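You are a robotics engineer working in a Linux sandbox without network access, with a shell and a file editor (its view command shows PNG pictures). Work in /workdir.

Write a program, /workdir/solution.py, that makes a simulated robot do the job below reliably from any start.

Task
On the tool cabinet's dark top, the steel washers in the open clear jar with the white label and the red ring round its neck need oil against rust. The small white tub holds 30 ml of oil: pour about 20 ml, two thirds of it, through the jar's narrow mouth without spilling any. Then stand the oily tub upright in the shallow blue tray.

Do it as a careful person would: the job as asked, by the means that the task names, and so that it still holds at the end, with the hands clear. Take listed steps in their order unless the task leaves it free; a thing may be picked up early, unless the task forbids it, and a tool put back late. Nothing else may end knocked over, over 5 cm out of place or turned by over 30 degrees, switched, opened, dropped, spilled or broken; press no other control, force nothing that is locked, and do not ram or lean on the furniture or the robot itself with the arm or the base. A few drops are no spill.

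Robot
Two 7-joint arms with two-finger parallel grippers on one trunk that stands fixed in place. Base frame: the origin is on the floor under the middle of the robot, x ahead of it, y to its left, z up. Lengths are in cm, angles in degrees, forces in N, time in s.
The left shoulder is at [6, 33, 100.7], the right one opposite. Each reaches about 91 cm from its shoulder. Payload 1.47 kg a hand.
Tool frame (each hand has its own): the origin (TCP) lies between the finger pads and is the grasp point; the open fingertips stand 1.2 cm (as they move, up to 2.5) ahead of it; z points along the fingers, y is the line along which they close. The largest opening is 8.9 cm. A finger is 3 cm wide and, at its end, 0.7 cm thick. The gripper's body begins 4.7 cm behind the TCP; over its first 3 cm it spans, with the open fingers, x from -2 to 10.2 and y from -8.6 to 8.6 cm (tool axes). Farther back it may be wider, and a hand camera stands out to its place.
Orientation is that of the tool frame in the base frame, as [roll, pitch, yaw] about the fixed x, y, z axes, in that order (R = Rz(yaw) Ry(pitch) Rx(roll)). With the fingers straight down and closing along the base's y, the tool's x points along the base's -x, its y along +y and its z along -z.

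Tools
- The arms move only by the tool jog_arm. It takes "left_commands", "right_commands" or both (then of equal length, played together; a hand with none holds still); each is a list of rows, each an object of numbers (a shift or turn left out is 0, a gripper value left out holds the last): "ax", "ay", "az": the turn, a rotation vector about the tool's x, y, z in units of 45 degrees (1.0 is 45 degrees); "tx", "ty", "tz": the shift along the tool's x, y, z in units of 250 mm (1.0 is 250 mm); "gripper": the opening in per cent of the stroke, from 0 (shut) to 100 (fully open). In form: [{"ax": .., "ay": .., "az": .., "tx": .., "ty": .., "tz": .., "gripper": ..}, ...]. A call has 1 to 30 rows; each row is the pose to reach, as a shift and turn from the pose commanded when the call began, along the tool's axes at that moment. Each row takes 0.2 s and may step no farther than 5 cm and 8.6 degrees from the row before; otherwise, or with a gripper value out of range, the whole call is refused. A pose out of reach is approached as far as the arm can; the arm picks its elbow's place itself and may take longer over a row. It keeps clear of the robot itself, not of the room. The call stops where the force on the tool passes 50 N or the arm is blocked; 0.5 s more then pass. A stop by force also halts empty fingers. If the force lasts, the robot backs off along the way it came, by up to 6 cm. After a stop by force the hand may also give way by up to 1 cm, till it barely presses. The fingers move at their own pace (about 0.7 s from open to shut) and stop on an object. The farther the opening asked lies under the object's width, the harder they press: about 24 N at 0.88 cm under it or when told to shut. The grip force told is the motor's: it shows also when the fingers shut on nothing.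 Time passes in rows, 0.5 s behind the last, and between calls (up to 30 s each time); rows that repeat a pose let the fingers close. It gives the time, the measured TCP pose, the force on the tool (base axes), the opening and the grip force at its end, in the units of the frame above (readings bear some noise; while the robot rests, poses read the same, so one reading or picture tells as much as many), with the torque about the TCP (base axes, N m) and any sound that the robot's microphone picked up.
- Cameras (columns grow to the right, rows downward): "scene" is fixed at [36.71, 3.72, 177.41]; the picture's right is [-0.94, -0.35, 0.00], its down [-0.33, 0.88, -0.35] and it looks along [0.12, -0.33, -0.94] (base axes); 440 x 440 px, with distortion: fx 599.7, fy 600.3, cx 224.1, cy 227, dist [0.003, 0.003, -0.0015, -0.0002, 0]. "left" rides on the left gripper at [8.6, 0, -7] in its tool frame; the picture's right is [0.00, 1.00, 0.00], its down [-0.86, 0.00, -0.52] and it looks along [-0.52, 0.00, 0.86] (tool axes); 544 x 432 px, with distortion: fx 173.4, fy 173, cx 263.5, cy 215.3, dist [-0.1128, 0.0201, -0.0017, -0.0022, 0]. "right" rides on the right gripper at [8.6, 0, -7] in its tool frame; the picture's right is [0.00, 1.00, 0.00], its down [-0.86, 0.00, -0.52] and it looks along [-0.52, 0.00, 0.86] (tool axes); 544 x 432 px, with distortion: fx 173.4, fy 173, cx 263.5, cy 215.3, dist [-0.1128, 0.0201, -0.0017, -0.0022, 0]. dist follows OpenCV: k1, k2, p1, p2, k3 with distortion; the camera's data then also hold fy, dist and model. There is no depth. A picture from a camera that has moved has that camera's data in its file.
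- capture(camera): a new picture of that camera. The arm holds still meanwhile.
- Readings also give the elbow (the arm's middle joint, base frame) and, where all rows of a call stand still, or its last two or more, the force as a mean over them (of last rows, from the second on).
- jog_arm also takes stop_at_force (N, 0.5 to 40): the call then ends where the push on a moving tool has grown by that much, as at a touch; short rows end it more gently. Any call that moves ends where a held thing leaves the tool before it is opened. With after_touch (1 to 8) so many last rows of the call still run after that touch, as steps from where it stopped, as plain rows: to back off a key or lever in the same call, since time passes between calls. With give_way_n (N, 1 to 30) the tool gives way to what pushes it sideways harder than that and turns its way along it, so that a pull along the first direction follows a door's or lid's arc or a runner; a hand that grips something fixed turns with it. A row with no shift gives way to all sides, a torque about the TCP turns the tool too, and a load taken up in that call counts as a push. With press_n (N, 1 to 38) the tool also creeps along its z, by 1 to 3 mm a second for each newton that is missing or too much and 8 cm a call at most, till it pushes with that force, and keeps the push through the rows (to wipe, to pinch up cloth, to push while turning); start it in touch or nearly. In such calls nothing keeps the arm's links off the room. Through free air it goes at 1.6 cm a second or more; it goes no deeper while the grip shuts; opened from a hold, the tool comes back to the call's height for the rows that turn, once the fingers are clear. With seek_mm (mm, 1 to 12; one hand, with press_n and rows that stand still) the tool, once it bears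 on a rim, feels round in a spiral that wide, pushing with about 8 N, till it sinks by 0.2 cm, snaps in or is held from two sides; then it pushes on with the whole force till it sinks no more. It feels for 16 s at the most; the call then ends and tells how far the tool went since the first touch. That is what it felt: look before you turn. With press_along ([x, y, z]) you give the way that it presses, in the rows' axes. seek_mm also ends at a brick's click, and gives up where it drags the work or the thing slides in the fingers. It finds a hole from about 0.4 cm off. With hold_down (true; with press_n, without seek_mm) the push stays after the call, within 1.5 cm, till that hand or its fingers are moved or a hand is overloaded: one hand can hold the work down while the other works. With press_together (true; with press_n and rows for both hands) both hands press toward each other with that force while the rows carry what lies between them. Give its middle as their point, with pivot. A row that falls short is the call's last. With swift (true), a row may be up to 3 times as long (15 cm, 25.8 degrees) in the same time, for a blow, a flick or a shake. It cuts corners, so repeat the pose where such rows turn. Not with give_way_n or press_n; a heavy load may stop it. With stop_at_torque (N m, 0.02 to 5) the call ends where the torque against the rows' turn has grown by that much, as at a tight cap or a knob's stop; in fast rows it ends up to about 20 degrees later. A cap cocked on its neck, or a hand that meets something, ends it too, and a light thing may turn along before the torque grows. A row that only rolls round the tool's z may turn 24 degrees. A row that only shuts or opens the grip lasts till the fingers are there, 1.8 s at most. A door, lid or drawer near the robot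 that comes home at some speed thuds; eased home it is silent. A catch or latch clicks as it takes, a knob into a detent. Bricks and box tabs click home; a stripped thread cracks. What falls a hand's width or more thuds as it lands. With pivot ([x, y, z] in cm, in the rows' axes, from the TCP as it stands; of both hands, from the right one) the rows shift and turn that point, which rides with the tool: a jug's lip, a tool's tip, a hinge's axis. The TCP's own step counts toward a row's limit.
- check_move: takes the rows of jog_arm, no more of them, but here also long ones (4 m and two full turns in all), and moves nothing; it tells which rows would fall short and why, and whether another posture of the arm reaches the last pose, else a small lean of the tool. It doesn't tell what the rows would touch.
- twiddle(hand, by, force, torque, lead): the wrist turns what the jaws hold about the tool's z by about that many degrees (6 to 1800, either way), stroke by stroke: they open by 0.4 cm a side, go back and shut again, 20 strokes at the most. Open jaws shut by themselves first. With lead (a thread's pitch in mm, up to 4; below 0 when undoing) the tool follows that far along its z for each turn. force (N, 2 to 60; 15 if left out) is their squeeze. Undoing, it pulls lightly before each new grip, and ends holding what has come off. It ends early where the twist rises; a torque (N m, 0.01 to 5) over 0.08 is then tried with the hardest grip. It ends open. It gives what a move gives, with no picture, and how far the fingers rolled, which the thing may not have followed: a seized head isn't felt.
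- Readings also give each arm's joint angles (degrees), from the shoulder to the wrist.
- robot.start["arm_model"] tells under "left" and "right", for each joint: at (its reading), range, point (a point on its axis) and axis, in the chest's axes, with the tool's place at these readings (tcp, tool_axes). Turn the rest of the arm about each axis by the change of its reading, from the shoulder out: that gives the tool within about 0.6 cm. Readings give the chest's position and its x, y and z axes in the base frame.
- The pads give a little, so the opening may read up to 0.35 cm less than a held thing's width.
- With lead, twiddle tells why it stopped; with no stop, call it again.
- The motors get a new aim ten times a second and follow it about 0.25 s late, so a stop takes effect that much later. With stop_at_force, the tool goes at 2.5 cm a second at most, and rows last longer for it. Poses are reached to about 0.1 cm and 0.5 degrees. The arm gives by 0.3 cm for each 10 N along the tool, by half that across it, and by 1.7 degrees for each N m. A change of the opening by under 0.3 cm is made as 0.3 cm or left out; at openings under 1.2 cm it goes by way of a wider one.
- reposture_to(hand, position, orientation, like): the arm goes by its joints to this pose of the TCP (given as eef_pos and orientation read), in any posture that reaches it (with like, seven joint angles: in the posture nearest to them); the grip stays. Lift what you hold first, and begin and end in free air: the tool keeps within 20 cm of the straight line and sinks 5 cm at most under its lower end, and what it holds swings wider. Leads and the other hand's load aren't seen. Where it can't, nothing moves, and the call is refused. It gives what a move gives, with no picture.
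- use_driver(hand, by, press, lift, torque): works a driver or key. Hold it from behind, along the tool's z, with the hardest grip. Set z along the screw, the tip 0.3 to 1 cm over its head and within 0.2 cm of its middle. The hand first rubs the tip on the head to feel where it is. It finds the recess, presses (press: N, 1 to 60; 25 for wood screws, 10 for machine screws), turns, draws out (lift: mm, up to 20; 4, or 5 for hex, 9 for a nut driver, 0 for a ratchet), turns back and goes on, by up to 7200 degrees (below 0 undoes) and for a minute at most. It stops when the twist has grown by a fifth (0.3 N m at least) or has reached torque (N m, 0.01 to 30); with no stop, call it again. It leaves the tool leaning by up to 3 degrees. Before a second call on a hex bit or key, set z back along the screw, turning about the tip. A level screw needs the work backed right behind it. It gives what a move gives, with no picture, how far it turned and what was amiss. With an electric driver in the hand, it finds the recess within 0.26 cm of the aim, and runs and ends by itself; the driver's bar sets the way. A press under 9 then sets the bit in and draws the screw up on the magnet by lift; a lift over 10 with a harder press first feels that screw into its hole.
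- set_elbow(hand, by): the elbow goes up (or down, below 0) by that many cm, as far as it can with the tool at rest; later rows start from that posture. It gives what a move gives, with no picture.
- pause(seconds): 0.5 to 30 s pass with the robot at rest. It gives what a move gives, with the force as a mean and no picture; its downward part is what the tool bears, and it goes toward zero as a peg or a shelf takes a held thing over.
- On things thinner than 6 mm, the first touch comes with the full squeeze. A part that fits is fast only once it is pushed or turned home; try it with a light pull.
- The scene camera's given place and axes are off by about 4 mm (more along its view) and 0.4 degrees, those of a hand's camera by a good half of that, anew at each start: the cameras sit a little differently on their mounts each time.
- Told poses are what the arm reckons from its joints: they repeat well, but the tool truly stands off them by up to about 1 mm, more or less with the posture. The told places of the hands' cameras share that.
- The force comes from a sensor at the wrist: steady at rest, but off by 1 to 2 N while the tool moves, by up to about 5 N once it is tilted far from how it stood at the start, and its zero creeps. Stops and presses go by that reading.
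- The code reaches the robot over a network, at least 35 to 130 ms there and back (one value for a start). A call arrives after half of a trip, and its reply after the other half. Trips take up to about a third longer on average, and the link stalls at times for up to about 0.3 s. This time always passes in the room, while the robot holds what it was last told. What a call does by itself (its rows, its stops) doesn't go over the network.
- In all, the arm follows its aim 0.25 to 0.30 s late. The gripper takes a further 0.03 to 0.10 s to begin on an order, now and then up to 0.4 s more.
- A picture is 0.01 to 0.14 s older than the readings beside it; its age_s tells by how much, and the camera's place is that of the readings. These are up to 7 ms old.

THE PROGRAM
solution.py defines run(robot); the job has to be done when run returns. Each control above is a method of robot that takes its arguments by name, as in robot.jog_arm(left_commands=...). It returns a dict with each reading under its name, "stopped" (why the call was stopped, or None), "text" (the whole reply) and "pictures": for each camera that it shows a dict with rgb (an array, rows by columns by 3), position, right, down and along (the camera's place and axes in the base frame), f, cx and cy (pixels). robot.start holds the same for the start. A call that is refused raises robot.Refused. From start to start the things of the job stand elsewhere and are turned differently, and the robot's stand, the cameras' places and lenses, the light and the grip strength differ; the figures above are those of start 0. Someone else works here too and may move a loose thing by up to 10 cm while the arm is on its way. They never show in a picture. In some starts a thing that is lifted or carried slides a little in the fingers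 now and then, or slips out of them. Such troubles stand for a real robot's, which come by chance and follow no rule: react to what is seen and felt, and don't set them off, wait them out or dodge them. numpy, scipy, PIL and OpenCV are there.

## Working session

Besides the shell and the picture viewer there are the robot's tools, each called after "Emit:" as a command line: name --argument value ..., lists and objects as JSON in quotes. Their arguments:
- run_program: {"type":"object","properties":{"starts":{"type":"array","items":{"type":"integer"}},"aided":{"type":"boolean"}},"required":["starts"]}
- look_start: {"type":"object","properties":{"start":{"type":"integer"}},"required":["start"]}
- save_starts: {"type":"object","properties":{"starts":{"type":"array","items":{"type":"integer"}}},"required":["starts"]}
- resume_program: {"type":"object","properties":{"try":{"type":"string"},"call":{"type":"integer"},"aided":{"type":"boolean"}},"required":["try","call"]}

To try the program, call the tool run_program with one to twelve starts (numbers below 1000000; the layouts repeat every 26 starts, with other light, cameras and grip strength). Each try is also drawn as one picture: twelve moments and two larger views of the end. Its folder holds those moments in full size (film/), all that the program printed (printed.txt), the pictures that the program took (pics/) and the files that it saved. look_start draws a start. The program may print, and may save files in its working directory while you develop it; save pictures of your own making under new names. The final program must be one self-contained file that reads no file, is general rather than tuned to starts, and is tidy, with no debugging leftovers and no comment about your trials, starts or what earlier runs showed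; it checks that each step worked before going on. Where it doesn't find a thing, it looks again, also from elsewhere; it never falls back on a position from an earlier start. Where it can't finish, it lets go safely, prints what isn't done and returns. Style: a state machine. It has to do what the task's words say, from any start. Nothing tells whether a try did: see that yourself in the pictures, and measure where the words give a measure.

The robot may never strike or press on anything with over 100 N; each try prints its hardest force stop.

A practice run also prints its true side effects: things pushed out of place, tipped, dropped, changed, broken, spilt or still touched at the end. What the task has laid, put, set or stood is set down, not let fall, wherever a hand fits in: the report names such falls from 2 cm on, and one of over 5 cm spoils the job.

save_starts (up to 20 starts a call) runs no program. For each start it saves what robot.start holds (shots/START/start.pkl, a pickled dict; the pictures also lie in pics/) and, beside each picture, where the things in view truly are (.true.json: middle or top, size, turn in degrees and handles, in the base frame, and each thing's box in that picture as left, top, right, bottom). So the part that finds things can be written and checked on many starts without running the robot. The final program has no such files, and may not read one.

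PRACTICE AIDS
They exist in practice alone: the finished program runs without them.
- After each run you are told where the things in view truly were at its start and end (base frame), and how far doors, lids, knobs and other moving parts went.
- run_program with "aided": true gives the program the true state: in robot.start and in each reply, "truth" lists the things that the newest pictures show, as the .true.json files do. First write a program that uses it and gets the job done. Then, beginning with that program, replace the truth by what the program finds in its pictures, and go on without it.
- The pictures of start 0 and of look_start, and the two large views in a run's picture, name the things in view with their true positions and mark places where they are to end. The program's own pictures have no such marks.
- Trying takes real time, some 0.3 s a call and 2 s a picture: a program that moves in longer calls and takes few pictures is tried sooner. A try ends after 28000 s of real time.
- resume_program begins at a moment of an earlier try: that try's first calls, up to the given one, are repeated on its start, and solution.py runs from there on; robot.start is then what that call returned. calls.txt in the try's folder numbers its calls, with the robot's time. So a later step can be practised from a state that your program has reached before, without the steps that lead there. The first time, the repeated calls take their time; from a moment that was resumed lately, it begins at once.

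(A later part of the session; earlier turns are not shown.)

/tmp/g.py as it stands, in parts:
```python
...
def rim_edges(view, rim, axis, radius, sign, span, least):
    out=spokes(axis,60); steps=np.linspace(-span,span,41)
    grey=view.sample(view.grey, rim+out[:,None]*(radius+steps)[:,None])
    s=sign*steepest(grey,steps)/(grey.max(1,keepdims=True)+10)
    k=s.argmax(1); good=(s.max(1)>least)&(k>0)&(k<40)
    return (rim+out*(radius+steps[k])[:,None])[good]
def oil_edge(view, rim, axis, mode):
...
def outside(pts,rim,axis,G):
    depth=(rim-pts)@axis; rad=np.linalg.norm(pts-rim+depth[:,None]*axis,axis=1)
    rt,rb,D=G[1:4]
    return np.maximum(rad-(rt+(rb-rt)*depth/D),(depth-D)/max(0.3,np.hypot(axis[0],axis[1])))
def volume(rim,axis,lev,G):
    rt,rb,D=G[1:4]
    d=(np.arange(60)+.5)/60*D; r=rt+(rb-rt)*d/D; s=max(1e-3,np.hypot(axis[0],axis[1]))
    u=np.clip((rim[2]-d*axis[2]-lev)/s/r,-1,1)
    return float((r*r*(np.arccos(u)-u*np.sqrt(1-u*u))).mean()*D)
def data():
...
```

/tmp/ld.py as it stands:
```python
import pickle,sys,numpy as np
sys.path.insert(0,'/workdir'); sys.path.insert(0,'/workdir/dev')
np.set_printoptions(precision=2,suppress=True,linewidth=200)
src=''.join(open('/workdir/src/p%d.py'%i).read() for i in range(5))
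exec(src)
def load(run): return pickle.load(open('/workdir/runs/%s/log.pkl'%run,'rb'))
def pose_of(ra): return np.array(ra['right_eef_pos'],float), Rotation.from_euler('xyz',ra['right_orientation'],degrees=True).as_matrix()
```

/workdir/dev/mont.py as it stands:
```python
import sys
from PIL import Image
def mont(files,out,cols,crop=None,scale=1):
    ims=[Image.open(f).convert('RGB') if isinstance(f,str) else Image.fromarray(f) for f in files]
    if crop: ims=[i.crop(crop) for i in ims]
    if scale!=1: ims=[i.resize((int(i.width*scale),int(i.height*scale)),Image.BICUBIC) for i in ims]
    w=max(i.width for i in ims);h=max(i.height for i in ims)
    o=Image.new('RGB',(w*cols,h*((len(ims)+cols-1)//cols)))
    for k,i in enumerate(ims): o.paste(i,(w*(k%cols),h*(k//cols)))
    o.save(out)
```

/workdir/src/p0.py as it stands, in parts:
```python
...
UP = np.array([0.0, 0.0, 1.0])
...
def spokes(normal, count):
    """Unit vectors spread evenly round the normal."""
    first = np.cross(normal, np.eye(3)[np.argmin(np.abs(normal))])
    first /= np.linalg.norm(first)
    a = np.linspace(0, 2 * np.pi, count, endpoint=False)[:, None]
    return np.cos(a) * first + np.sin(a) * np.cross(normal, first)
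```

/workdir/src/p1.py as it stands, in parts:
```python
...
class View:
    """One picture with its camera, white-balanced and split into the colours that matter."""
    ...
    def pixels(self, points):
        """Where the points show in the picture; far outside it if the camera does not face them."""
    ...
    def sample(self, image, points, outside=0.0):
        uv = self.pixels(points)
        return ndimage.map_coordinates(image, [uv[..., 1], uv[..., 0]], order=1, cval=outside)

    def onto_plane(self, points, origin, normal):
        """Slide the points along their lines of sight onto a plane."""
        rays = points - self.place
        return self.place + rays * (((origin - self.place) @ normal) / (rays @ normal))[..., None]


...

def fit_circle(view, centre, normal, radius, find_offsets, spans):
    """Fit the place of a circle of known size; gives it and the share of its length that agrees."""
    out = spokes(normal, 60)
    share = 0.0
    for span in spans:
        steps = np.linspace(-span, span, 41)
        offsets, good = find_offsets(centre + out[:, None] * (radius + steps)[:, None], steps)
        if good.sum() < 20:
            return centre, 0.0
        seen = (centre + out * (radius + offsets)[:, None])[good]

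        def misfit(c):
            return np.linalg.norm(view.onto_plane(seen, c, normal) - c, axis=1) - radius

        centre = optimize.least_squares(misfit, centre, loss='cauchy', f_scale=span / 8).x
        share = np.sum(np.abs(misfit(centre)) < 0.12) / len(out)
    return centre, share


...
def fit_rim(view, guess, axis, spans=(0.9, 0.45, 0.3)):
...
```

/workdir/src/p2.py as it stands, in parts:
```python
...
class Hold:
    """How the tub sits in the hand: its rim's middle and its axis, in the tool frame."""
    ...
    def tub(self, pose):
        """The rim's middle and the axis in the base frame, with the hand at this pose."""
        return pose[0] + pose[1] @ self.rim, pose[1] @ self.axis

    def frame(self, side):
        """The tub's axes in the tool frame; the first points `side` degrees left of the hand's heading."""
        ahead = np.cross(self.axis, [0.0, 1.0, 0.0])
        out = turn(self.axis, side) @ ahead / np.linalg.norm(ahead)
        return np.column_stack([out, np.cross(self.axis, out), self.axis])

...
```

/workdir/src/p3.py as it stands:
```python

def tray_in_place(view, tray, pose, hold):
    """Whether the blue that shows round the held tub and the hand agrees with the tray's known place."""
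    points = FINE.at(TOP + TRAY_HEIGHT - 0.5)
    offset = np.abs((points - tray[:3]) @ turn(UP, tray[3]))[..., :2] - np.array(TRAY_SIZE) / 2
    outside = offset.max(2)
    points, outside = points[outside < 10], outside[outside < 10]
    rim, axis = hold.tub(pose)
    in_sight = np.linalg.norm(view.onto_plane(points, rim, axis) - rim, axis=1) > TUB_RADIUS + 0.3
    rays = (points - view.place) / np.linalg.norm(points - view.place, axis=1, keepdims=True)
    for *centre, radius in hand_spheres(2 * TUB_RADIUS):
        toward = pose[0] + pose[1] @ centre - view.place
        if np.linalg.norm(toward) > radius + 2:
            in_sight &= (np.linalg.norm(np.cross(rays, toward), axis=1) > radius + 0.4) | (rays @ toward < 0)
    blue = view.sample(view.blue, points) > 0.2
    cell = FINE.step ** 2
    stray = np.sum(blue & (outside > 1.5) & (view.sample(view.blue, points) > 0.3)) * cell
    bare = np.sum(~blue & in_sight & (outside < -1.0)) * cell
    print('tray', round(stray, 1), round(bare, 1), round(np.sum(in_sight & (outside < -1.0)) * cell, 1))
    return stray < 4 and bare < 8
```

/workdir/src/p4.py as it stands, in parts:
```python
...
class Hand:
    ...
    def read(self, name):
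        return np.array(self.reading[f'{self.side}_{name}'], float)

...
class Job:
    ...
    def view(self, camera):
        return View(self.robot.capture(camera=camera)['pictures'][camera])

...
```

View /tmp/m.png

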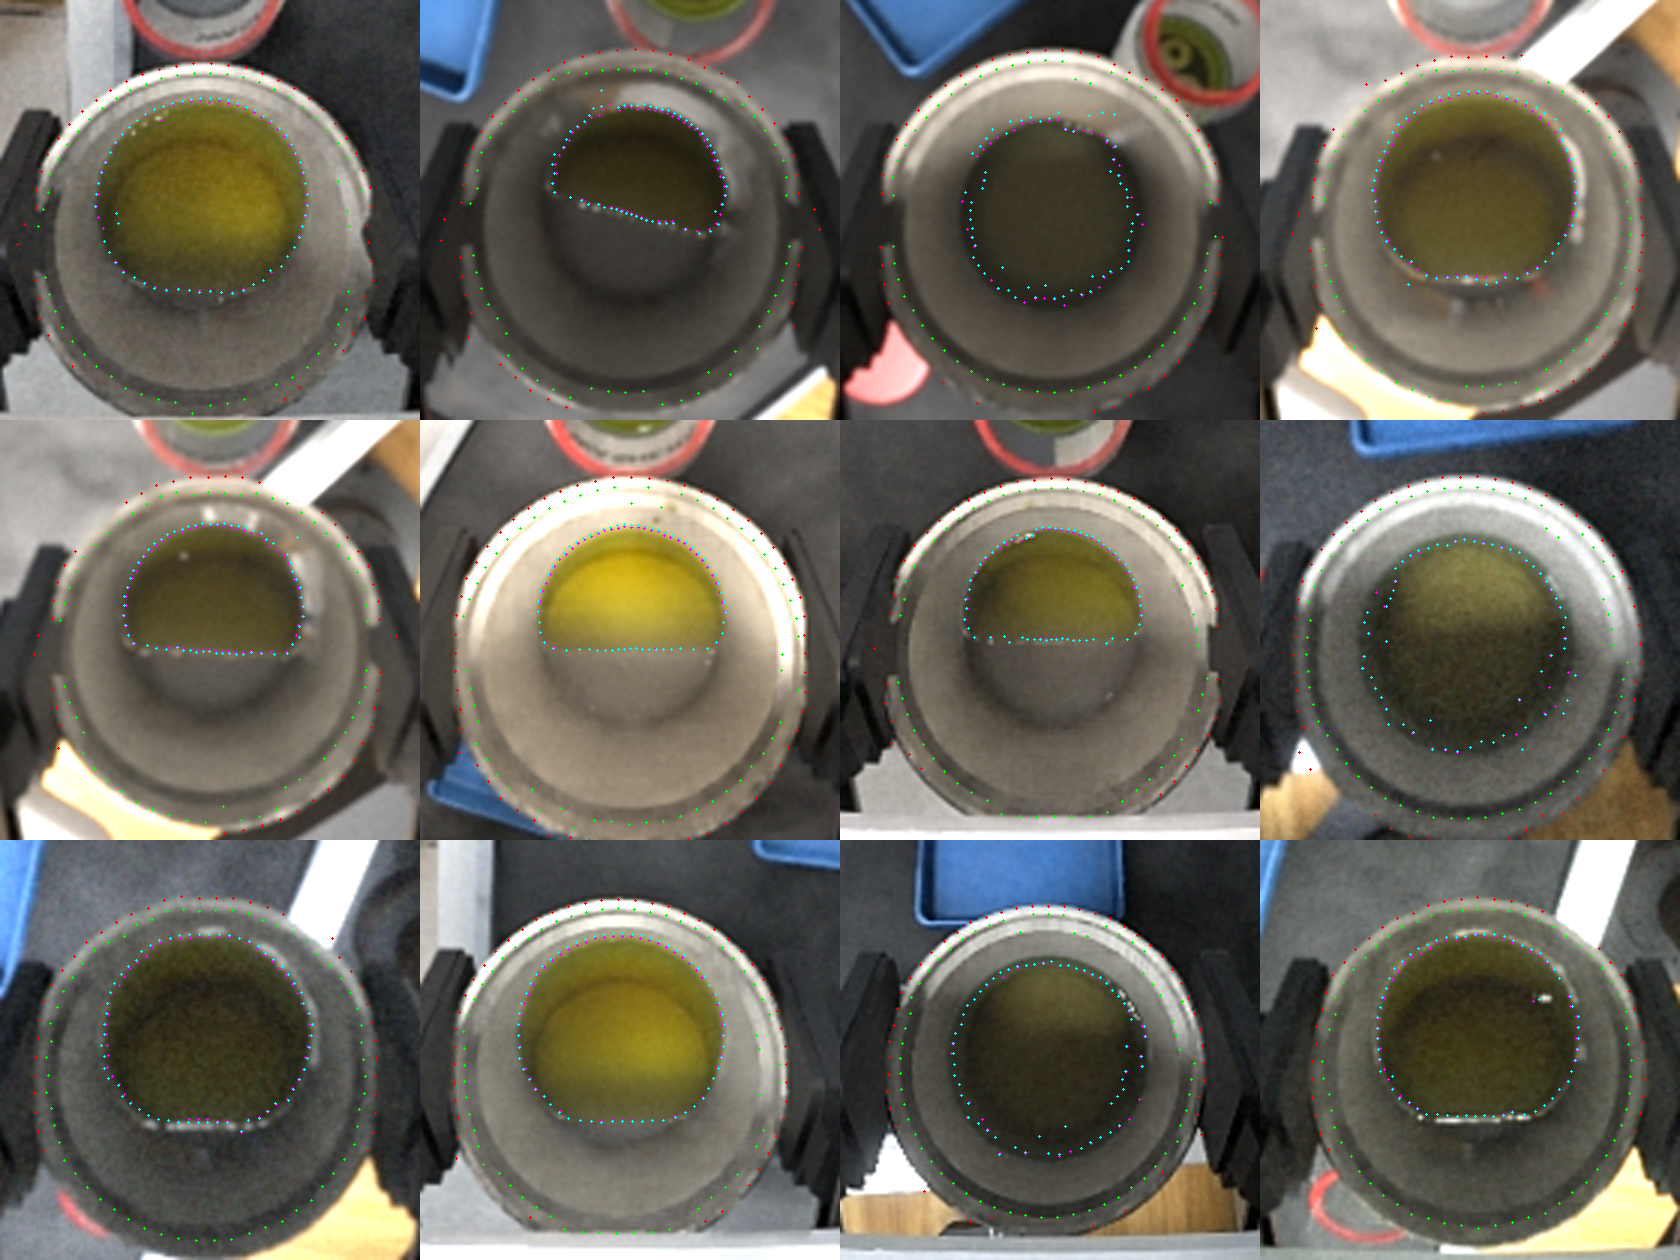

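```bash
cd /workdir; cat > /tmp/a6.py <<'E'
exec(open('/tmp/g.py').read())
D=[d for d in data() if d['tag'] in ('aim','pour','c25','c33','c37')]
MODE=int(sys.argv[1])
def axis_of(d,x):
    a=d['ax']+spokes(d['ax'],4)[:2].T@x[3:5]; return a/np.linalg.norm(a)
def res(d,x,G):
    v=d['view']; c=x[:3]; a=axis_of(d,x)
    r1=np.linalg.norm(v.onto_plane(d['e1'],c,a)-c,axis=1)-3.5
    r2=np.linalg.norm(v.onto_plane(d['e2'],c,a)-c,axis=1)-G[0]
    r3=outside(v.onto_plane(d['e3'],np.array([0,0,x[5]]),UP),c,a,G)
    return np.r_[r1,r2,r3]
for d in D:
    v=d['view']; c,s=fit_rim(v,d['rim'],d['ax'],(.45,.3,.25))
    for sp in (.25,.2):
        d['e1']=rim_edges(v,c,d['ax'],3.5,-1,sp,.5); d['e2']=rim_edges(v,c,d['ax'],3.14,1,sp,.3)
        f=lambda c: np.r_[np.linalg.norm(v.onto_plane(d['e1'],c,d['ax'])-c,axis=1)-3.5,np.linalg.norm(v.onto_plane(d['e2'],c,d['ax'])-c,axis=1)-3.14]
        c=optimize.least_squares(f,c,loss='cauchy',f_scale=.04).x
    d['e3']=oil_edge(v,c,d['ax'],MODE)[0]; d['x']=np.r_[c,0,0,c[2]-2.8]
G=np.array([3.14,3.1,2.3,4.3])
clean=[d for d in D if d['run'] not in ('020_start5','020_start4','019_start0','019_start20','019_start22','019_start3')]
from scipy.sparse import lil_matrix
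def full(z):
    G=z[:4]; out=[]
    for k,d in enumerate(clean):
        x=z[4+6*k:10+6*k]; out.append(res(d,x,G)); out.append(x[3:5]*4)
        out.append([0.1*(volume(x[:3],axis_of(d,x),x[5],G)-(29.3 if d['tag']!='pour' else 11))*(d['tag']!='pour')])
    return np.concatenate(out)
z=np.r_[G,np.concatenate([d['x'] for d in clean])]
n=len(full(z)); S=lil_matrix((n,len(z))); i=0
for k,d in enumerate(clean):
    m=len(res(d,d['x'],G))+3; S[i:i+m,:4]=1; S[i:i+m,4+6*k:10+6*k]=1; i+=m
z=optimize.least_squares(full,z,jac_sparsity=S,loss='soft_l1',f_scale=.05,x_scale='jac',max_nfev=200).x
G=z[:4]; print('G',G.round(3).tolist())
for d in D:
    x=optimize.least_squares(lambda x:res(d,x,G),d['x'],loss='soft_l1',f_scale=.04).x
    x=optimize.least_squares(lambda x:res(d,x,G),x,loss='cauchy',f_scale=.04).x
    a=axis_of(d,x); r=res(d,x,G)
    side=np.degrees(np.arcsin(a@d['R'][:,1]))
    print(d['run'],d['tag'].ljust(5),'V %.1f'%volume(x[:3],a,x[5],G),'tilt %.1f true %d side %.1f'%(np.degrees(np.arccos(a[2])),d['tilt'],side),'rim err',d['R'].T@(x[:3]-d['true']),'mad %.3f'%np.median(abs(r)), np.mean(abs(r[-60:])<.1).round(2))
E
python /tmp/a6.py 1; python /tmp/a6.py 0 | cut -c1-60
```

```text
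G [3.227, 3.2, 2.506, 4.744]
019_start0 aim   V 30.7 tilt 32.6 true 32 side 2.7 rim err [-0.11  0.02  0.34] mad 0.028 0.92
019_start0 pour  V 12.4 tilt 36.2 true 31 side 3.6 rim err [-0.07  0.06  0.41] mad 0.023 0.9
019_start12 aim   V 28.0 tilt 32.1 true 33 side -2.0 rim err [-0.16  0.01  0.16] mad 0.028 0.9
019_start12 pour  V 8.8 tilt 35.7 true 33 side 0.9 rim err [-0.13  0.11  0.23] mad 0.027 0.9
019_start20 aim   V 28.8 tilt 31.1 true 32 side -0.1 rim err [-0.66  0.08  0.31] mad 0.035 0.92
019_start20 pour  V 12.5 tilt 32.6 true 30 side 1.8 rim err [-0.56  0.12  0.02] mad 0.034 0.85
019_start22 aim   V 29.5 tilt 31.4 true 30 side -0.3 rim err [ 0.15 -0.1   0.02] mad 0.035 0.98
019_start22 pour  V 11.4 tilt 34.1 true 30 side -0.3 rim err [ 0.15 -0.08  0.15] mad 0.025 0.97
019_start3 aim   V 29.2 tilt 31.3 true 32 side 0.3 rim err [-0.35  0.01 -0.05] mad 0.029 0.97
019_start3 pour  V 11.0 tilt 34.2 true 31 side -0.1 rim err [-0.34 -0.06  0.14] mad 0.030 0.97
019_start9 aim   V 29.5 tilt 34.1 true 33 side 0.6 rim err [ 0.05 -0.03  0.6 ] mad 0.030 0.97
019_start9 pour  V 9.5 tilt 35.3 true 33 side 0.8 rim err [ 0.02 -0.15  0.55] mad 0.025 0.88
020_start1 c25   V 27.9 tilt 26.4 true 24 side -1.4 rim err [-0.25 -0.36  0.2 ] mad 0.035 0.77
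020_start1 c33   V 28.5 tilt 30.8 true 33 side 0.2 rim err [-0.26 -0.35  0.08] mad 0.033 0.9
020_start1 c37   V 28.1 tilt 36.6 true 37 side 1.1 rim err [-0.29 -0.29  0.22] mad 0.031 0.77
020_start10 c25   V 29.3 tilt 26.9 true 25 side -1.5 rim err [-0.03 -0.13 -0.04] mad 0.030 0.95
020_start10 c33   V 29.0 tilt 32.9 true 32 side -0.5 rim err [-0.02 -0.11 -0.04] mad 0.030 0.98
020_start10 c37   V 29.7 tilt 36.7 true 37 side 0.5 rim err [-0.03 -0.01 -0.01] mad 0.026 0.98
020_start14 c25   V 28.4 tilt 29.1 true 25 side -0.0 rim err [0.   0.08 0.51] mad 0.022 0.95
020_start14 c33   V 29.1 tilt 32.3 true 33 side 0.3 rim err [-0.03  0.08  0.36] mad 0.027 0.88
020_start14 c37   V 29.5 tilt 36.0 true 37 side -0.8 rim err [-0.06 -0.02  0.41] mad 0.028 0.95
020_start19 c25   V 28.3 tilt 28.8 true 25 side 1.3 rim err [-0.24 -0.13  0.31] mad 0.020 0.92
020_start19 c33   V 29.5 tilt 34.5 true 33 side 0.3 rim err [-0.24 -0.16  0.25] mad 0.024 0.93
020_start19 c37   V 28.4 tilt 36.5 true 37 side 0.5 rim err [-0.22 -0.23  0.24] mad 0.024 0.97
020_start2 c25   V 24.5 tilt 20.3 true 25 side 0.1 rim err [ 0.33 -0.06 -0.45] mad 0.037 0.98
020_start2 c33   V 29.1 tilt 34.4 true 33 side 0.1 rim err [-0.02 -0.05  0.27] mad 0.027 0.9
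020_start2 c37   V 28.7 tilt 36.3 true 37 side -0.1 rim err [ 0.03 -0.01  0.16] mad 0.026 0.92
020_start27 c25   V 29.7 tilt 26.4 true 25 side 0.3 rim err [-0.29 -0.28  0.6 ] mad 0.030 1.0
020_start27 c33   V 29.8 tilt 32.8 true 33 side -0.4 rim err [-0.33 -0.25  0.53] mad 0.026 1.0
020_start27 c37   V 29.1 tilt 37.2 true 37 side 0.6 rim err [-0.34 -0.26  0.58] mad 0.027 0.97
020_start4 c25   V 29.3 tilt 26.7 true 25 side -1.9 rim err [-0.42 -0.26  0.69] mad 0.035 0.82
020_start4 c33   V 28.3 tilt 33.7 true 33 side -1.5 rim err [-0.44 -0.26  0.62] mad 0.034 0.87
020_start4 c37   V 28.4 tilt 38.6 true 37 side -2.7 rim err [-0.47 -0.24  0.67] mad 0.021 0.93
020_start45 c25   V 28.8 tilt 28.8 true 25 side 0.5 rim err [ 0.17 -0.01 -0.01] mad 0.026 0.85
020_start45 c33   V 29.4 tilt 33.2 true 33 side -0.2 rim err [ 0.15 -0.04 -0.12] mad 0.024 0.97
020_start45 c37   V 29.1 tilt 35.8 true 37 side -0.1 rim err [ 0.15 -0.04 -0.11] mad 0.027 0.95
020_start5 c25   V 28.9 tilt 25.3 true 21 side -0.8 rim err [-0.24  0.08  0.33] mad 0.028 0.82
020_start5 c33   V 30.7 tilt 31.6 true 29 side 0.5 rim err [-0.29  0.1   0.34] mad 0.031 0.9
020_start5 c37   V 31.2 tilt 34.4 true 33 side 0.4 rim err [-0.33  0.14  0.34] mad 0.030 0.92
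020_start8 c25   V 27.5 tilt 27.4 true 25 side -0.7 rim err [-0.51  0.18  0.65] mad 0.027 0.87
020_start8 c33   V 28.6 tilt 33.3 true 33 side -0.5 rim err [-0.55  0.18  0.59] mad 0.027 0.93
020_start8 c37   V 28.3 tilt 37.1 true 37 side -0.3 rim err [-0.53  0.2   0.55] mad 0.023 0.97
G [3.227, 3.182, 2.515, 4.925]
019_start0 aim   V 31.3 tilt 33.6 true 32 side 2.4 rim err [
019_start0 pour  V 12.4 tilt 36.0 true 31 side 3.4 rim err [
019_start12 aim   V 28.1 tilt 32.8 true 33 side -1.5 rim err
019_start12 pour  V 8.5 tilt 36.4 true 33 side 1.0 rim err [
019_start20 aim   V 28.3 tilt 31.6 true 32 side -1.0 rim err
019_start20 pour  V 12.1 tilt 33.1 true 30 side 1.9 rim err 
019_start22 aim   V 30.8 tilt 32.9 true 30 side -0.5 rim err
019_start22 pour  V 11.5 tilt 34.7 true 30 side -0.2 rim err
019_start3 aim   V 29.4 tilt 32.5 true 32 side -0.1 rim err 
019_start3 pour  V 10.8 tilt 33.9 true 31 side 0.0 rim err [
019_start9 aim   V 29.8 tilt 34.8 true 33 side 0.3 rim err [
019_start9 pour  V 9.3 tilt 35.4 true 33 side 0.6 rim err [ 
020_start1 c25   V 27.6 tilt 28.0 true 24 side -0.6 rim err 
020_start1 c33   V 28.6 tilt 32.2 true 33 side 0.4 rim err [
020_start1 c37   V 28.3 tilt 41.2 true 37 side 0.5 rim err [
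020_start10 c25   V 29.2 tilt 28.0 true 25 side -0.8 rim err
020_start10 c33   V 29.5 tilt 33.4 true 32 side -0.6 rim err
020_start10 c37   V 29.9 tilt 37.0 true 37 side 0.4 rim err 
020_start14 c25   V 28.6 tilt 29.2 true 25 side 0.0 rim err 
020_start14 c33   V 29.2 tilt 32.2 true 33 side -0.2 rim err
020_start14 c37   V 29.3 tilt 36.7 true 37 side -0.8 rim err
020_start19 c25   V 29.5 tilt 27.4 true 25 side 0.7 rim err 
020_start19 c33   V 29.4 tilt 34.9 true 33 side 0.2 rim err 
020_start19 c37   V 28.6 tilt 37.0 true 37 side 0.3 rim err 
020_start2 c25   V 25.0 tilt 21.4 true 25 side -0.0 rim err 
020_start2 c33   V 28.8 tilt 33.0 true 33 side -0.2 rim err 
020_start2 c37   V 28.7 tilt 36.5 true 37 side -0.2 rim err 
020_start27 c25   V 28.3 tilt 28.5 true 25 side 0.4 rim err 
020_start27 c33   V 30.1 tilt 33.6 true 33 side -0.1 rim err
020_start27 c37   V 29.1 tilt 37.5 true 37 side 0.4 rim err 
020_start4 c25   V 28.2 tilt 27.9 true 25 side -1.5 rim err 
020_start4 c33   V 28.6 tilt 33.8 true 33 side -1.2 rim err 
020_start4 c37   V 28.3 tilt 38.5 true 37 side -2.4 rim err 
020_start45 c25   V 29.6 tilt 27.0 true 25 side 0.1 rim err 
020_start45 c33   V 29.4 tilt 33.5 true 33 side -0.2 rim err
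020_start45 c37   V 29.1 tilt 36.1 true 37 side -0.3 rim err
020_start5 c25   V 30.3 tilt 25.0 true 21 side 0.0 rim err [
020_start5 c33   V 31.4 tilt 32.3 true 29 side 0.7 rim err [
020_start5 c37   V 32.1 tilt 35.9 true 33 side 1.5 rim err [
020_start8 c25   V 27.7 tilt 27.3 true 25 side -0.4 rim err 
020_start8 c33   V 29.0 tilt 33.7 true 33 side -0.5 rim err 
020_start8 c37   V 28.4 tilt 37.3 true 37 side -0.4 rim err 
```

```bash
cd /workdir/src; python - <<'E'
p3=open('p3.py').read()
tray=p3[p3.index('def tray_in_place'):]
new='''
# ---------------------------------------------------------------- the held tub

RIM_EDGES = (3.39, -1), (3.12, 1)                   # each edge's radius, and whether it darkens or lightens outward
BOWL_TOP, BOWL_FLOOR, BOWL_DEPTH = 3.1, 2.42, 4.6   # the tub's inside, as the oil's edge shows it


def rim_edges(view, rim, axis, span):
    """Points on the two edges of the rim's top, and the radius that each should have."""
    out, steps = spokes(axis, 60), np.linspace(-span, span, 41)
    points, radii = [], []
    for radius, sign in RIM_EDGES:
        grey = view.sample(view.grey, rim + out[:, None] * (radius + steps)[:, None])
        change = sign * slope_along(grey, steps, 0.05) / (grey.max(1, keepdims=True) + 10)
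        offsets = steps[change.argmax(1)]
        good = (change.max(1) > 0.4) & (np.abs(offsets) < span)
        points.append((rim + out * (radius + offsets)[:, None])[good])
        radii.append(np.full(good.sum(), radius))
    return np.concatenate(points), np.concatenate(radii)


def off_rim(view, edges, rim, axis):
    return np.linalg.norm(view.onto_plane(edges[0], rim, axis) - rim, axis=1) - edges[1]


def find_held_rim(view, guess, axis):
    """The middle of the held tub's rim, or None."""
    best, best_count = None, 50
    for spans in ((0.3, 0.2, 0.2), (0.6, 0.3, 0.2, 0.2), (1.2, 0.6, 0.3, 0.2, 0.2)):
        rim, count = guess, 0
        for span in spans:
            edges = rim_edges(view, rim, axis, span)
            if len(edges[1]) < 30:
                count = 0
                break
            rim = optimize.least_squares(lambda c: off_rim(view, edges, c, axis), rim, loss='cauchy', f_scale=span / 5).x
            count = np.sum(np.abs(off_rim(view, edges, rim, axis)) < 0.08)
        if count > best_count and np.linalg.norm(rim - guess) < 2.5:
            best, best_count = rim, count
    return best


def oil_edge(view, rim, axis):
    """Points whose lines of sight meet the edge of the oil; None if no oil shows."""
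    out, radii = spokes(axis, 60), np.arange(0.0, 2.9, 0.03)
    opening = rim + out[:, None] * radii[:, None]
    yellow = view.sample(view.yellow, opening)
    wall, oil = np.median(yellow[:, -5:]), np.percentile(yellow, 85)
    if oil - wall < 0.08:
        return None
    middle = np.average(opening.reshape(-1, 3), axis=0, weights=((yellow > (wall + oil) / 2) * radii).ravel())
    radii = np.arange(0.3, 3.1, 0.02)
    rays = middle + out[:, None] * radii[:, None]
    inside = np.linalg.norm(rays - rim, axis=2) < 3.0
    rough = np.cumsum((view.sample(view.yellow, rays) - wall - 0.35 * (oil - wall)) * inside, 1).argmax(1)
    colour = ndimage.gaussian_filter1d(view.sample((view.yellow - wall) * (view.grey + 10), rays), 0.5, 0, mode='wrap')
    fall = -slope_along(colour, radii, 0.07) * inside * (np.abs(radii - radii[rough, None]) < 0.3)
    return middle + out * radii[fall.argmax(1), None]


def bowl_radius(depth):
    return BOWL_TOP + (BOWL_FLOOR - BOWL_TOP) * depth / BOWL_DEPTH


def gauge(view, rim, axis):
    """Fit the tilted tub to its rim and to the level oil's edge; gives its true axis and the volume, or None."""
    edges, shore = rim_edges(view, rim, axis, 0.2), oil_edge(view, rim, axis)
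    if shore is None:
        return None
    sideways = spokes(axis, 4)[:2]

    def unpack(x):
        leaning = axis + x[3:5] @ sideways
        return x[:3], leaning / np.linalg.norm(leaning), x[5]

    def misfit(x):
        centre, normal, height = unpack(x)
        offset = view.onto_plane(shore, height * UP, UP) - centre
        depth = -offset @ normal
        off_wall = np.linalg.norm(offset + depth[:, None] * normal, axis=1) - bowl_radius(depth)
        off_floor = (depth - BOWL_DEPTH) / np.hypot(*normal[:2])
        return np.r_[off_rim(view, edges, centre, normal), np.maximum(off_wall, off_floor)]

    x = np.r_[rim, 0.0, 0.0, rim[2] - 2.8]
    for loss in ('soft_l1', 'cauchy'):
        x = optimize.least_squares(misfit, x, loss=loss, f_scale=0.04).x
    if np.mean(np.abs(misfit(x)[-len(shore):]) < 0.12) < 0.6:
        return None
    centre, normal, height = unpack(x)
    depth = np.linspace(0, BOWL_DEPTH, 121)[1::2]
    radius = bowl_radius(depth)
    chord = np.clip((centre[2] - depth * normal[2] - height) / np.hypot(*normal[:2]) / radius, -1, 1)
    return normal, BOWL_DEPTH * np.mean(radius ** 2 * (np.arccos(chord) - chord * np.sqrt(1 - chord ** 2)))


'''
open('p3.py','w').write('\n'+new+tray)
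p1=open('p1.py').read()
p1=p1.replace('''def fit_circle(''','''def slope_along(values, steps, blur):
    """The slope of each row of values, smoothed over about `blur` cm."""
    return np.gradient(ndimage.gaussian_filter1d(values, blur / (steps[1] - steps[0]), axis=1), steps, axis=1)


def fit_circle(''')
open('p1.py','w').write(p1)
E
cat > /tmp/a7.py <<'E'
exec(open('/tmp/ld.py').read())
import glob,os,time
for r in sorted(glob.glob('/workdir/runs/019_*'))+sorted(glob.glob('/workdir/runs/020_*')):
    r=os.path.basename(r); L=load(r); s=r+' '
    for e in L:
        if e['cam']=='right' and e['hold'] and e['tag'] in ('lift','aim','pour','deliver','c33','c37','e0'):
            t=[x for x in e['truth'] if x['name']=='tub'][0]
            p,R=pose_of(e['ra']); rim,ax=Hold().tub((p,R)); v=View(e['pic']); t0=time.time()
            c=find_held_rim(v,rim,ax); true=np.array(t['centre'])+2.25*ax
            if c is None: s+='\n   %s NONE'%e['tag']; continue
            n=np.sum(abs(off_rim(v,rim_edges(v,c,ax,.2),c,ax))<.08)
            s+='\n   %s n%d %s'%(e['tag'],n,(R@Hold().frame(0)).T@(c-true))
            if t['tilt']>20:
                g=gauge(v,c,ax); s+=' V%.1f tilt %.1f/%d'%(g[1],np.degrees(np.arccos(g[0][2])),t['tilt'])
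    print(s.replace('\n',''))
print(time.time()-t0)
E
python /tmp/a7.py
```

```text
019_start0    lift n88 [0.28 0.17 0.07]   aim n86 [0.24 0.03 0.04] V27.6 tilt 31.9/32   pour n86 [0.22 0.01 0.04] V11.2 tilt 36.0/31   deliver n80 [ 0.19  0.06 -0.04]
019_start12    lift n91 [-0.01 -0.13  0.13]   aim n67 [-0.1  -0.06  0.61] V21.5 tilt 27.7/33   pour n60 [-0.1  -0.1   0.56] V7.2 tilt 32.5/33   deliver n83 [ 0.03 -0.12  0.1 ]
019_start20    lift n64 [-0.29 -0.   -0.03]   aim n64 [-0.3   0.01  0.01] V23.5 tilt 28.8/32   pour n58 [-0.35 -0.09 -0.05] V11.3 tilt 32.7/30   deliver n87 [-0.18 -0.05 -0.36]
019_start22    lift n92 [0.14 0.1  0.23]   aim n87 [0.24 0.08 0.31] V27.1 tilt 32.1/30   pour n90 [0.22 0.07 0.35] V10.3 tilt 34.1/30   deliver n91 [0.11 0.14 0.17]
019_start3    lift n90 [ 0.04 -0.13  0.07]   aim n79 [-0.23 -0.02  0.12] V26.4 tilt 31.5/32   pour n85 [-0.17  0.03  0.12] V9.6 tilt 33.4/31   deliver n85 [-0.02 -0.12  0.09]
019_start9    lift n85 [ 0.35  0.12 -0.19]   aim n78 [ 0.48  0.04 -0.03] V26.6 tilt 34.1/33   pour n84 [ 0.39  0.17 -0.01] V8.5 tilt 35.1/33   deliver n80 [ 0.34  0.07 -0.2 ]
020_start1    lift n94 [0.09 0.19 0.09]   c33 n83 [-0.05  0.34  0.08] V25.8 tilt 31.5/33   c37 n86 [-0.01  0.3  -0.  ] V25.6 tilt 36.4/37   e0 n97 [0.16 0.13 0.09]
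020_start10    lift n97 [-0.08  0.23  0.39]   c33 n85 [-0.02  0.09  0.35] V26.4 tilt 33.0/32   c37 n88 [-0.    0.02  0.31] V26.9 tilt 36.7/37   e0 n97 [-0.03  0.14  0.41]
020_start14    lift n94 [ 0.27 -0.07  0.03]   c33 n86 [ 0.28 -0.07  0.06] V26.3 tilt 31.9/33   c37 n80 [ 0.28  0.01 -0.  ] V26.7 tilt 36.1/37   e0 n86 [ 0.22 -0.1  -0.01]
020_start19    lift n97 [0.22 0.24 0.08]   c33 n91 [0.03 0.16 0.02] V26.7 tilt 34.8/33   c37 n88 [0.05 0.23 0.01] V25.7 tilt 36.6/37   e0 n98 [0.27 0.2  0.07]
020_start2    lift n87 [0.25 0.04 0.17]   c33 n65 [0.04 0.12 0.65] V22.2 tilt 28.4/33   c37 n64 [0.02 0.01 0.77] V22.3 tilt 46.9/37   e0 n89 [ 0.16 -0.04  0.17]
020_start27    lift n89 [ 0.31  0.14 -0.26]   c33 n84 [ 0.2   0.21 -0.27] V27.1 tilt 33.0/33   c37 n82 [ 0.19  0.25 -0.29] V26.2 tilt 36.6/37   e0 n89 [ 0.22  0.07 -0.3 ]
020_start4    lift n86 [ 0.2   0.24 -0.31]   c33 n69 [0.07 0.04 0.21] V22.3 tilt 29.4/33   c37 n60 [0.06 0.01 0.12] V22.5 tilt 32.4/37   e0 n63 [0.04 0.35 0.33]
020_start45    lift n90 [0.02 0.   0.44]   c33 n88 [0.06 0.03 0.53] V26.6 tilt 33.2/33   c37 n88 [0.07 0.04 0.52] V26.4 tilt 35.8/37   e0 n95 [ 0.03 -0.02  0.42]
020_start5    lift n96 [ 0.21  0.15 -0.07]   c33 n91 [ 0.12 -0.09 -0.1 ] V27.9 tilt 31.8/29   c37 n91 [ 0.11 -0.13 -0.14] V28.2 tilt 34.4/33   e0 n66 [ 0.16 -0.05 -0.16]
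020_start8    lift n96 [ 0.03 -0.04 -0.3 ]   c33 n59 [-0.08 -0.22  0.1 ] V21.6 tilt 28.0/33   c37 n61 [-0.1  -0.21  0.1 ] V22.1 tilt 31.9/37   e0 n100 [ 0.05 -0.1  -0.31]
0.18072819709777832
```

```bash
cd /workdir/src; python - <<'E'
p3=open('p3.py').read()
a=p3.index('def find_held_rim'); b=p3.index('def oil_edge')
p3=p3[:a]+'''def find_held_rim(view, guess, axis):
    """The middle of the held tub's rim, or None: the best of several fits begun round the guess."""
    best, best_count = None, 50
    seeds = guess + np.r_[np.outer([0.0, -0.4, 0.4, -0.8, 0.8], axis), 0.4 * spokes(axis, 4)]
    for rim, widest in [(seed, 0.25) for seed in seeds] + [(guess, 0.6), (guess, 1.2)]:
        for span in np.geomspace(widest, 0.18, 4):
            edges = rim_edges(view, rim, axis, span)
            if len(edges[1]) < 30:
                break
            rim = optimize.least_squares(lambda c: off_rim(view, edges, c, axis), rim, loss='cauchy', f_scale=span / 5).x
        count = np.sum(np.abs(off_rim(view, edges, rim, axis)) < 0.06)
        if count > best_count and np.linalg.norm(rim - guess) < 2.5:
            best, best_count = rim, count
    return best


'''+p3[b:]
open('p3.py','w').write(p3)
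E
python /tmp/a7.py
```

```text
019_start0    lift n87 [0.28 0.17 0.07]   aim n85 [0.24 0.03 0.04] V27.6 tilt 32.0/32   pour n84 [0.23 0.01 0.04] V11.2 tilt 36.0/31   deliver n81 [ 0.19  0.07 -0.05]
019_start12    lift n91 [-0.01 -0.12  0.13]   aim n88 [ 0.05 -0.05  0.11] V25.4 tilt 32.0/33   pour n79 [ 0.05 -0.09  0.09] V8.1 tilt 35.4/33   deliver n83 [ 0.03 -0.12  0.1 ]
019_start20    lift n96 [-0.21 -0.01 -0.3 ]   aim n81 [-0.16 -0.1  -0.38] V26.5 tilt 31.7/32   pour n73 [-0.24 -0.1  -0.41] V12.3 tilt 35.1/30   deliver n89 [-0.19 -0.07 -0.31]
019_start22    lift n93 [0.14 0.1  0.22]   aim n87 [0.24 0.08 0.31] V27.4 tilt 32.4/30   pour n88 [0.23 0.07 0.34] V10.3 tilt 34.0/30   deliver n92 [0.11 0.14 0.17]
019_start3    lift n90 [ 0.04 -0.13  0.07]   aim n80 [-0.23 -0.02  0.13] V26.3 tilt 31.5/32   pour n83 [-0.17  0.03  0.13] V9.7 tilt 33.4/31   deliver n89 [-0.03 -0.11  0.16]
019_start9    lift n85 [ 0.35  0.12 -0.19]   aim n81 [ 0.48  0.04 -0.05] V26.8 tilt 34.4/33   pour n85 [ 0.39  0.17 -0.  ] V8.5 tilt 35.0/33   deliver n81 [ 0.34  0.07 -0.2 ]
020_start1    lift n92 [0.09 0.18 0.08]   c33 n82 [-0.05  0.34  0.09] V25.8 tilt 31.4/33   c37 n85 [-0.01  0.3   0.01] V25.6 tilt 39.4/37   e0 n97 [0.16 0.12 0.09]
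020_start10    lift n97 [-0.08  0.23  0.39]   c33 n88 [-0.02  0.09  0.34] V26.5 tilt 33.3/32   c37 n88 [-0.    0.02  0.31] V26.8 tilt 36.6/37   e0 n98 [-0.03  0.14  0.41]
020_start14    lift n94 [ 0.27 -0.07  0.03]   c33 n86 [ 0.28 -0.07  0.06] V26.3 tilt 32.0/33   c37 n80 [ 0.29  0.   -0.  ] V26.7 tilt 36.1/37   e0 n87 [ 0.22 -0.11 -0.02]
020_start19    lift n97 [0.22 0.24 0.08]   c33 n91 [0.03 0.15 0.02] V26.7 tilt 34.8/33   c37 n88 [0.05 0.23 0.01] V25.8 tilt 36.5/37   e0 n99 [0.27 0.19 0.06]
020_start2    lift n87 [0.25 0.04 0.17]   c33 n76 [0.18 0.05 0.15] V26.4 tilt 34.7/33   c37 n78 [ 0.18 -0.01  0.23] V26.0 tilt 36.3/37   e0 n90 [ 0.16 -0.04  0.17]
020_start27    lift n89 [ 0.31  0.14 -0.26]   c33 n85 [ 0.2   0.21 -0.28] V27.1 tilt 33.0/33   c37 n73 [ 0.18  0.23 -0.25] V26.2 tilt 37.3/37   e0 n90 [ 0.21  0.08 -0.25]
020_start4    lift n86 [ 0.2   0.24 -0.31]   c33 n69 [0.08 0.04 0.2 ] V22.1 tilt 28.3/33   c37 n61 [0.06 0.02 0.12] V22.5 tilt 32.9/37   e0 n90 [ 0.23  0.3  -0.39]
020_start45    lift n90 [0.02 0.   0.43]   c33 n89 [0.06 0.03 0.53] V26.6 tilt 33.3/33   c37 n88 [0.07 0.04 0.52] V26.3 tilt 35.6/37   e0 n96 [ 0.03 -0.02  0.42]
020_start5    lift n94 [ 0.21  0.15 -0.07]   c33 n91 [ 0.12 -0.09 -0.09] V27.9 tilt 31.9/29   c37 n91 [ 0.11 -0.13 -0.13] V28.2 tilt 34.7/33   e0 n66 [ 0.06 -0.16  0.23]
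020_start8    lift n97 [ 0.03 -0.04 -0.3 ]   c33 n91 [ 0.06 -0.19 -0.44] V25.9 tilt 33.5/33   c37 n79 [ 0.04 -0.21 -0.41] V25.6 tilt 37.2/37   e0 n100 [ 0.05 -0.1  -0.31]
0.7153809070587158
```

```bash
cd /workdir; cat > /tmp/a8.py <<'E'
exec(open('/tmp/ld.py').read())
from mont import mont
ims=[]
for r,tag in (('020_start4','c33'),('020_start4','c37'),('020_start5','e0')):
  L=load(r); e=[e for e in L if e['tag']==tag][0]; v=View(e['pic']); p,R=pose_of(e['ra'])
  for h in (Hold(),Hold(*e['hold'])):
    rim,ax=h.tub((p,R)); c=find_held_rim(v,rim,ax); E=rim_edges(v,c,ax,.18); o=off_rim(v,E,c,ax); print(R.T@(c-p),(abs(o)<.06).sum())
    im=cv2.resize(np.clip(e['pic']['rgb']*2.2,0,255).astype(np.uint8)[200:340,193:333],None,fx=4,fy=4,interpolation=cv2.INTER_CUBIC)
    for u,rr,oo in zip((v.pixels(E[0])-[193,200]+.5)*4-.5,E[1],o): cv2.circle(im,tuple(np.round(u).astype(int).tolist()),2 if abs(oo)<.06 else 1,(255,0,0) if rr>3.3 else (0,255,0),-1)
    ims.append(im)
mont(ims[::2]+ims[1::2],'/tmp/m.png',3)
E
python /tmp/a8.py
```

```text
[ 0.25  0.07 -0.13] 57
[-0.11 -0.1   0.35] 74
[ 0.2   0.04 -0.12] 50
[-0.14 -0.12  0.34] 70
[ 0.51 -0.07 -1.1 ] 59
[ 0.5  -0.07 -1.09] 59
```

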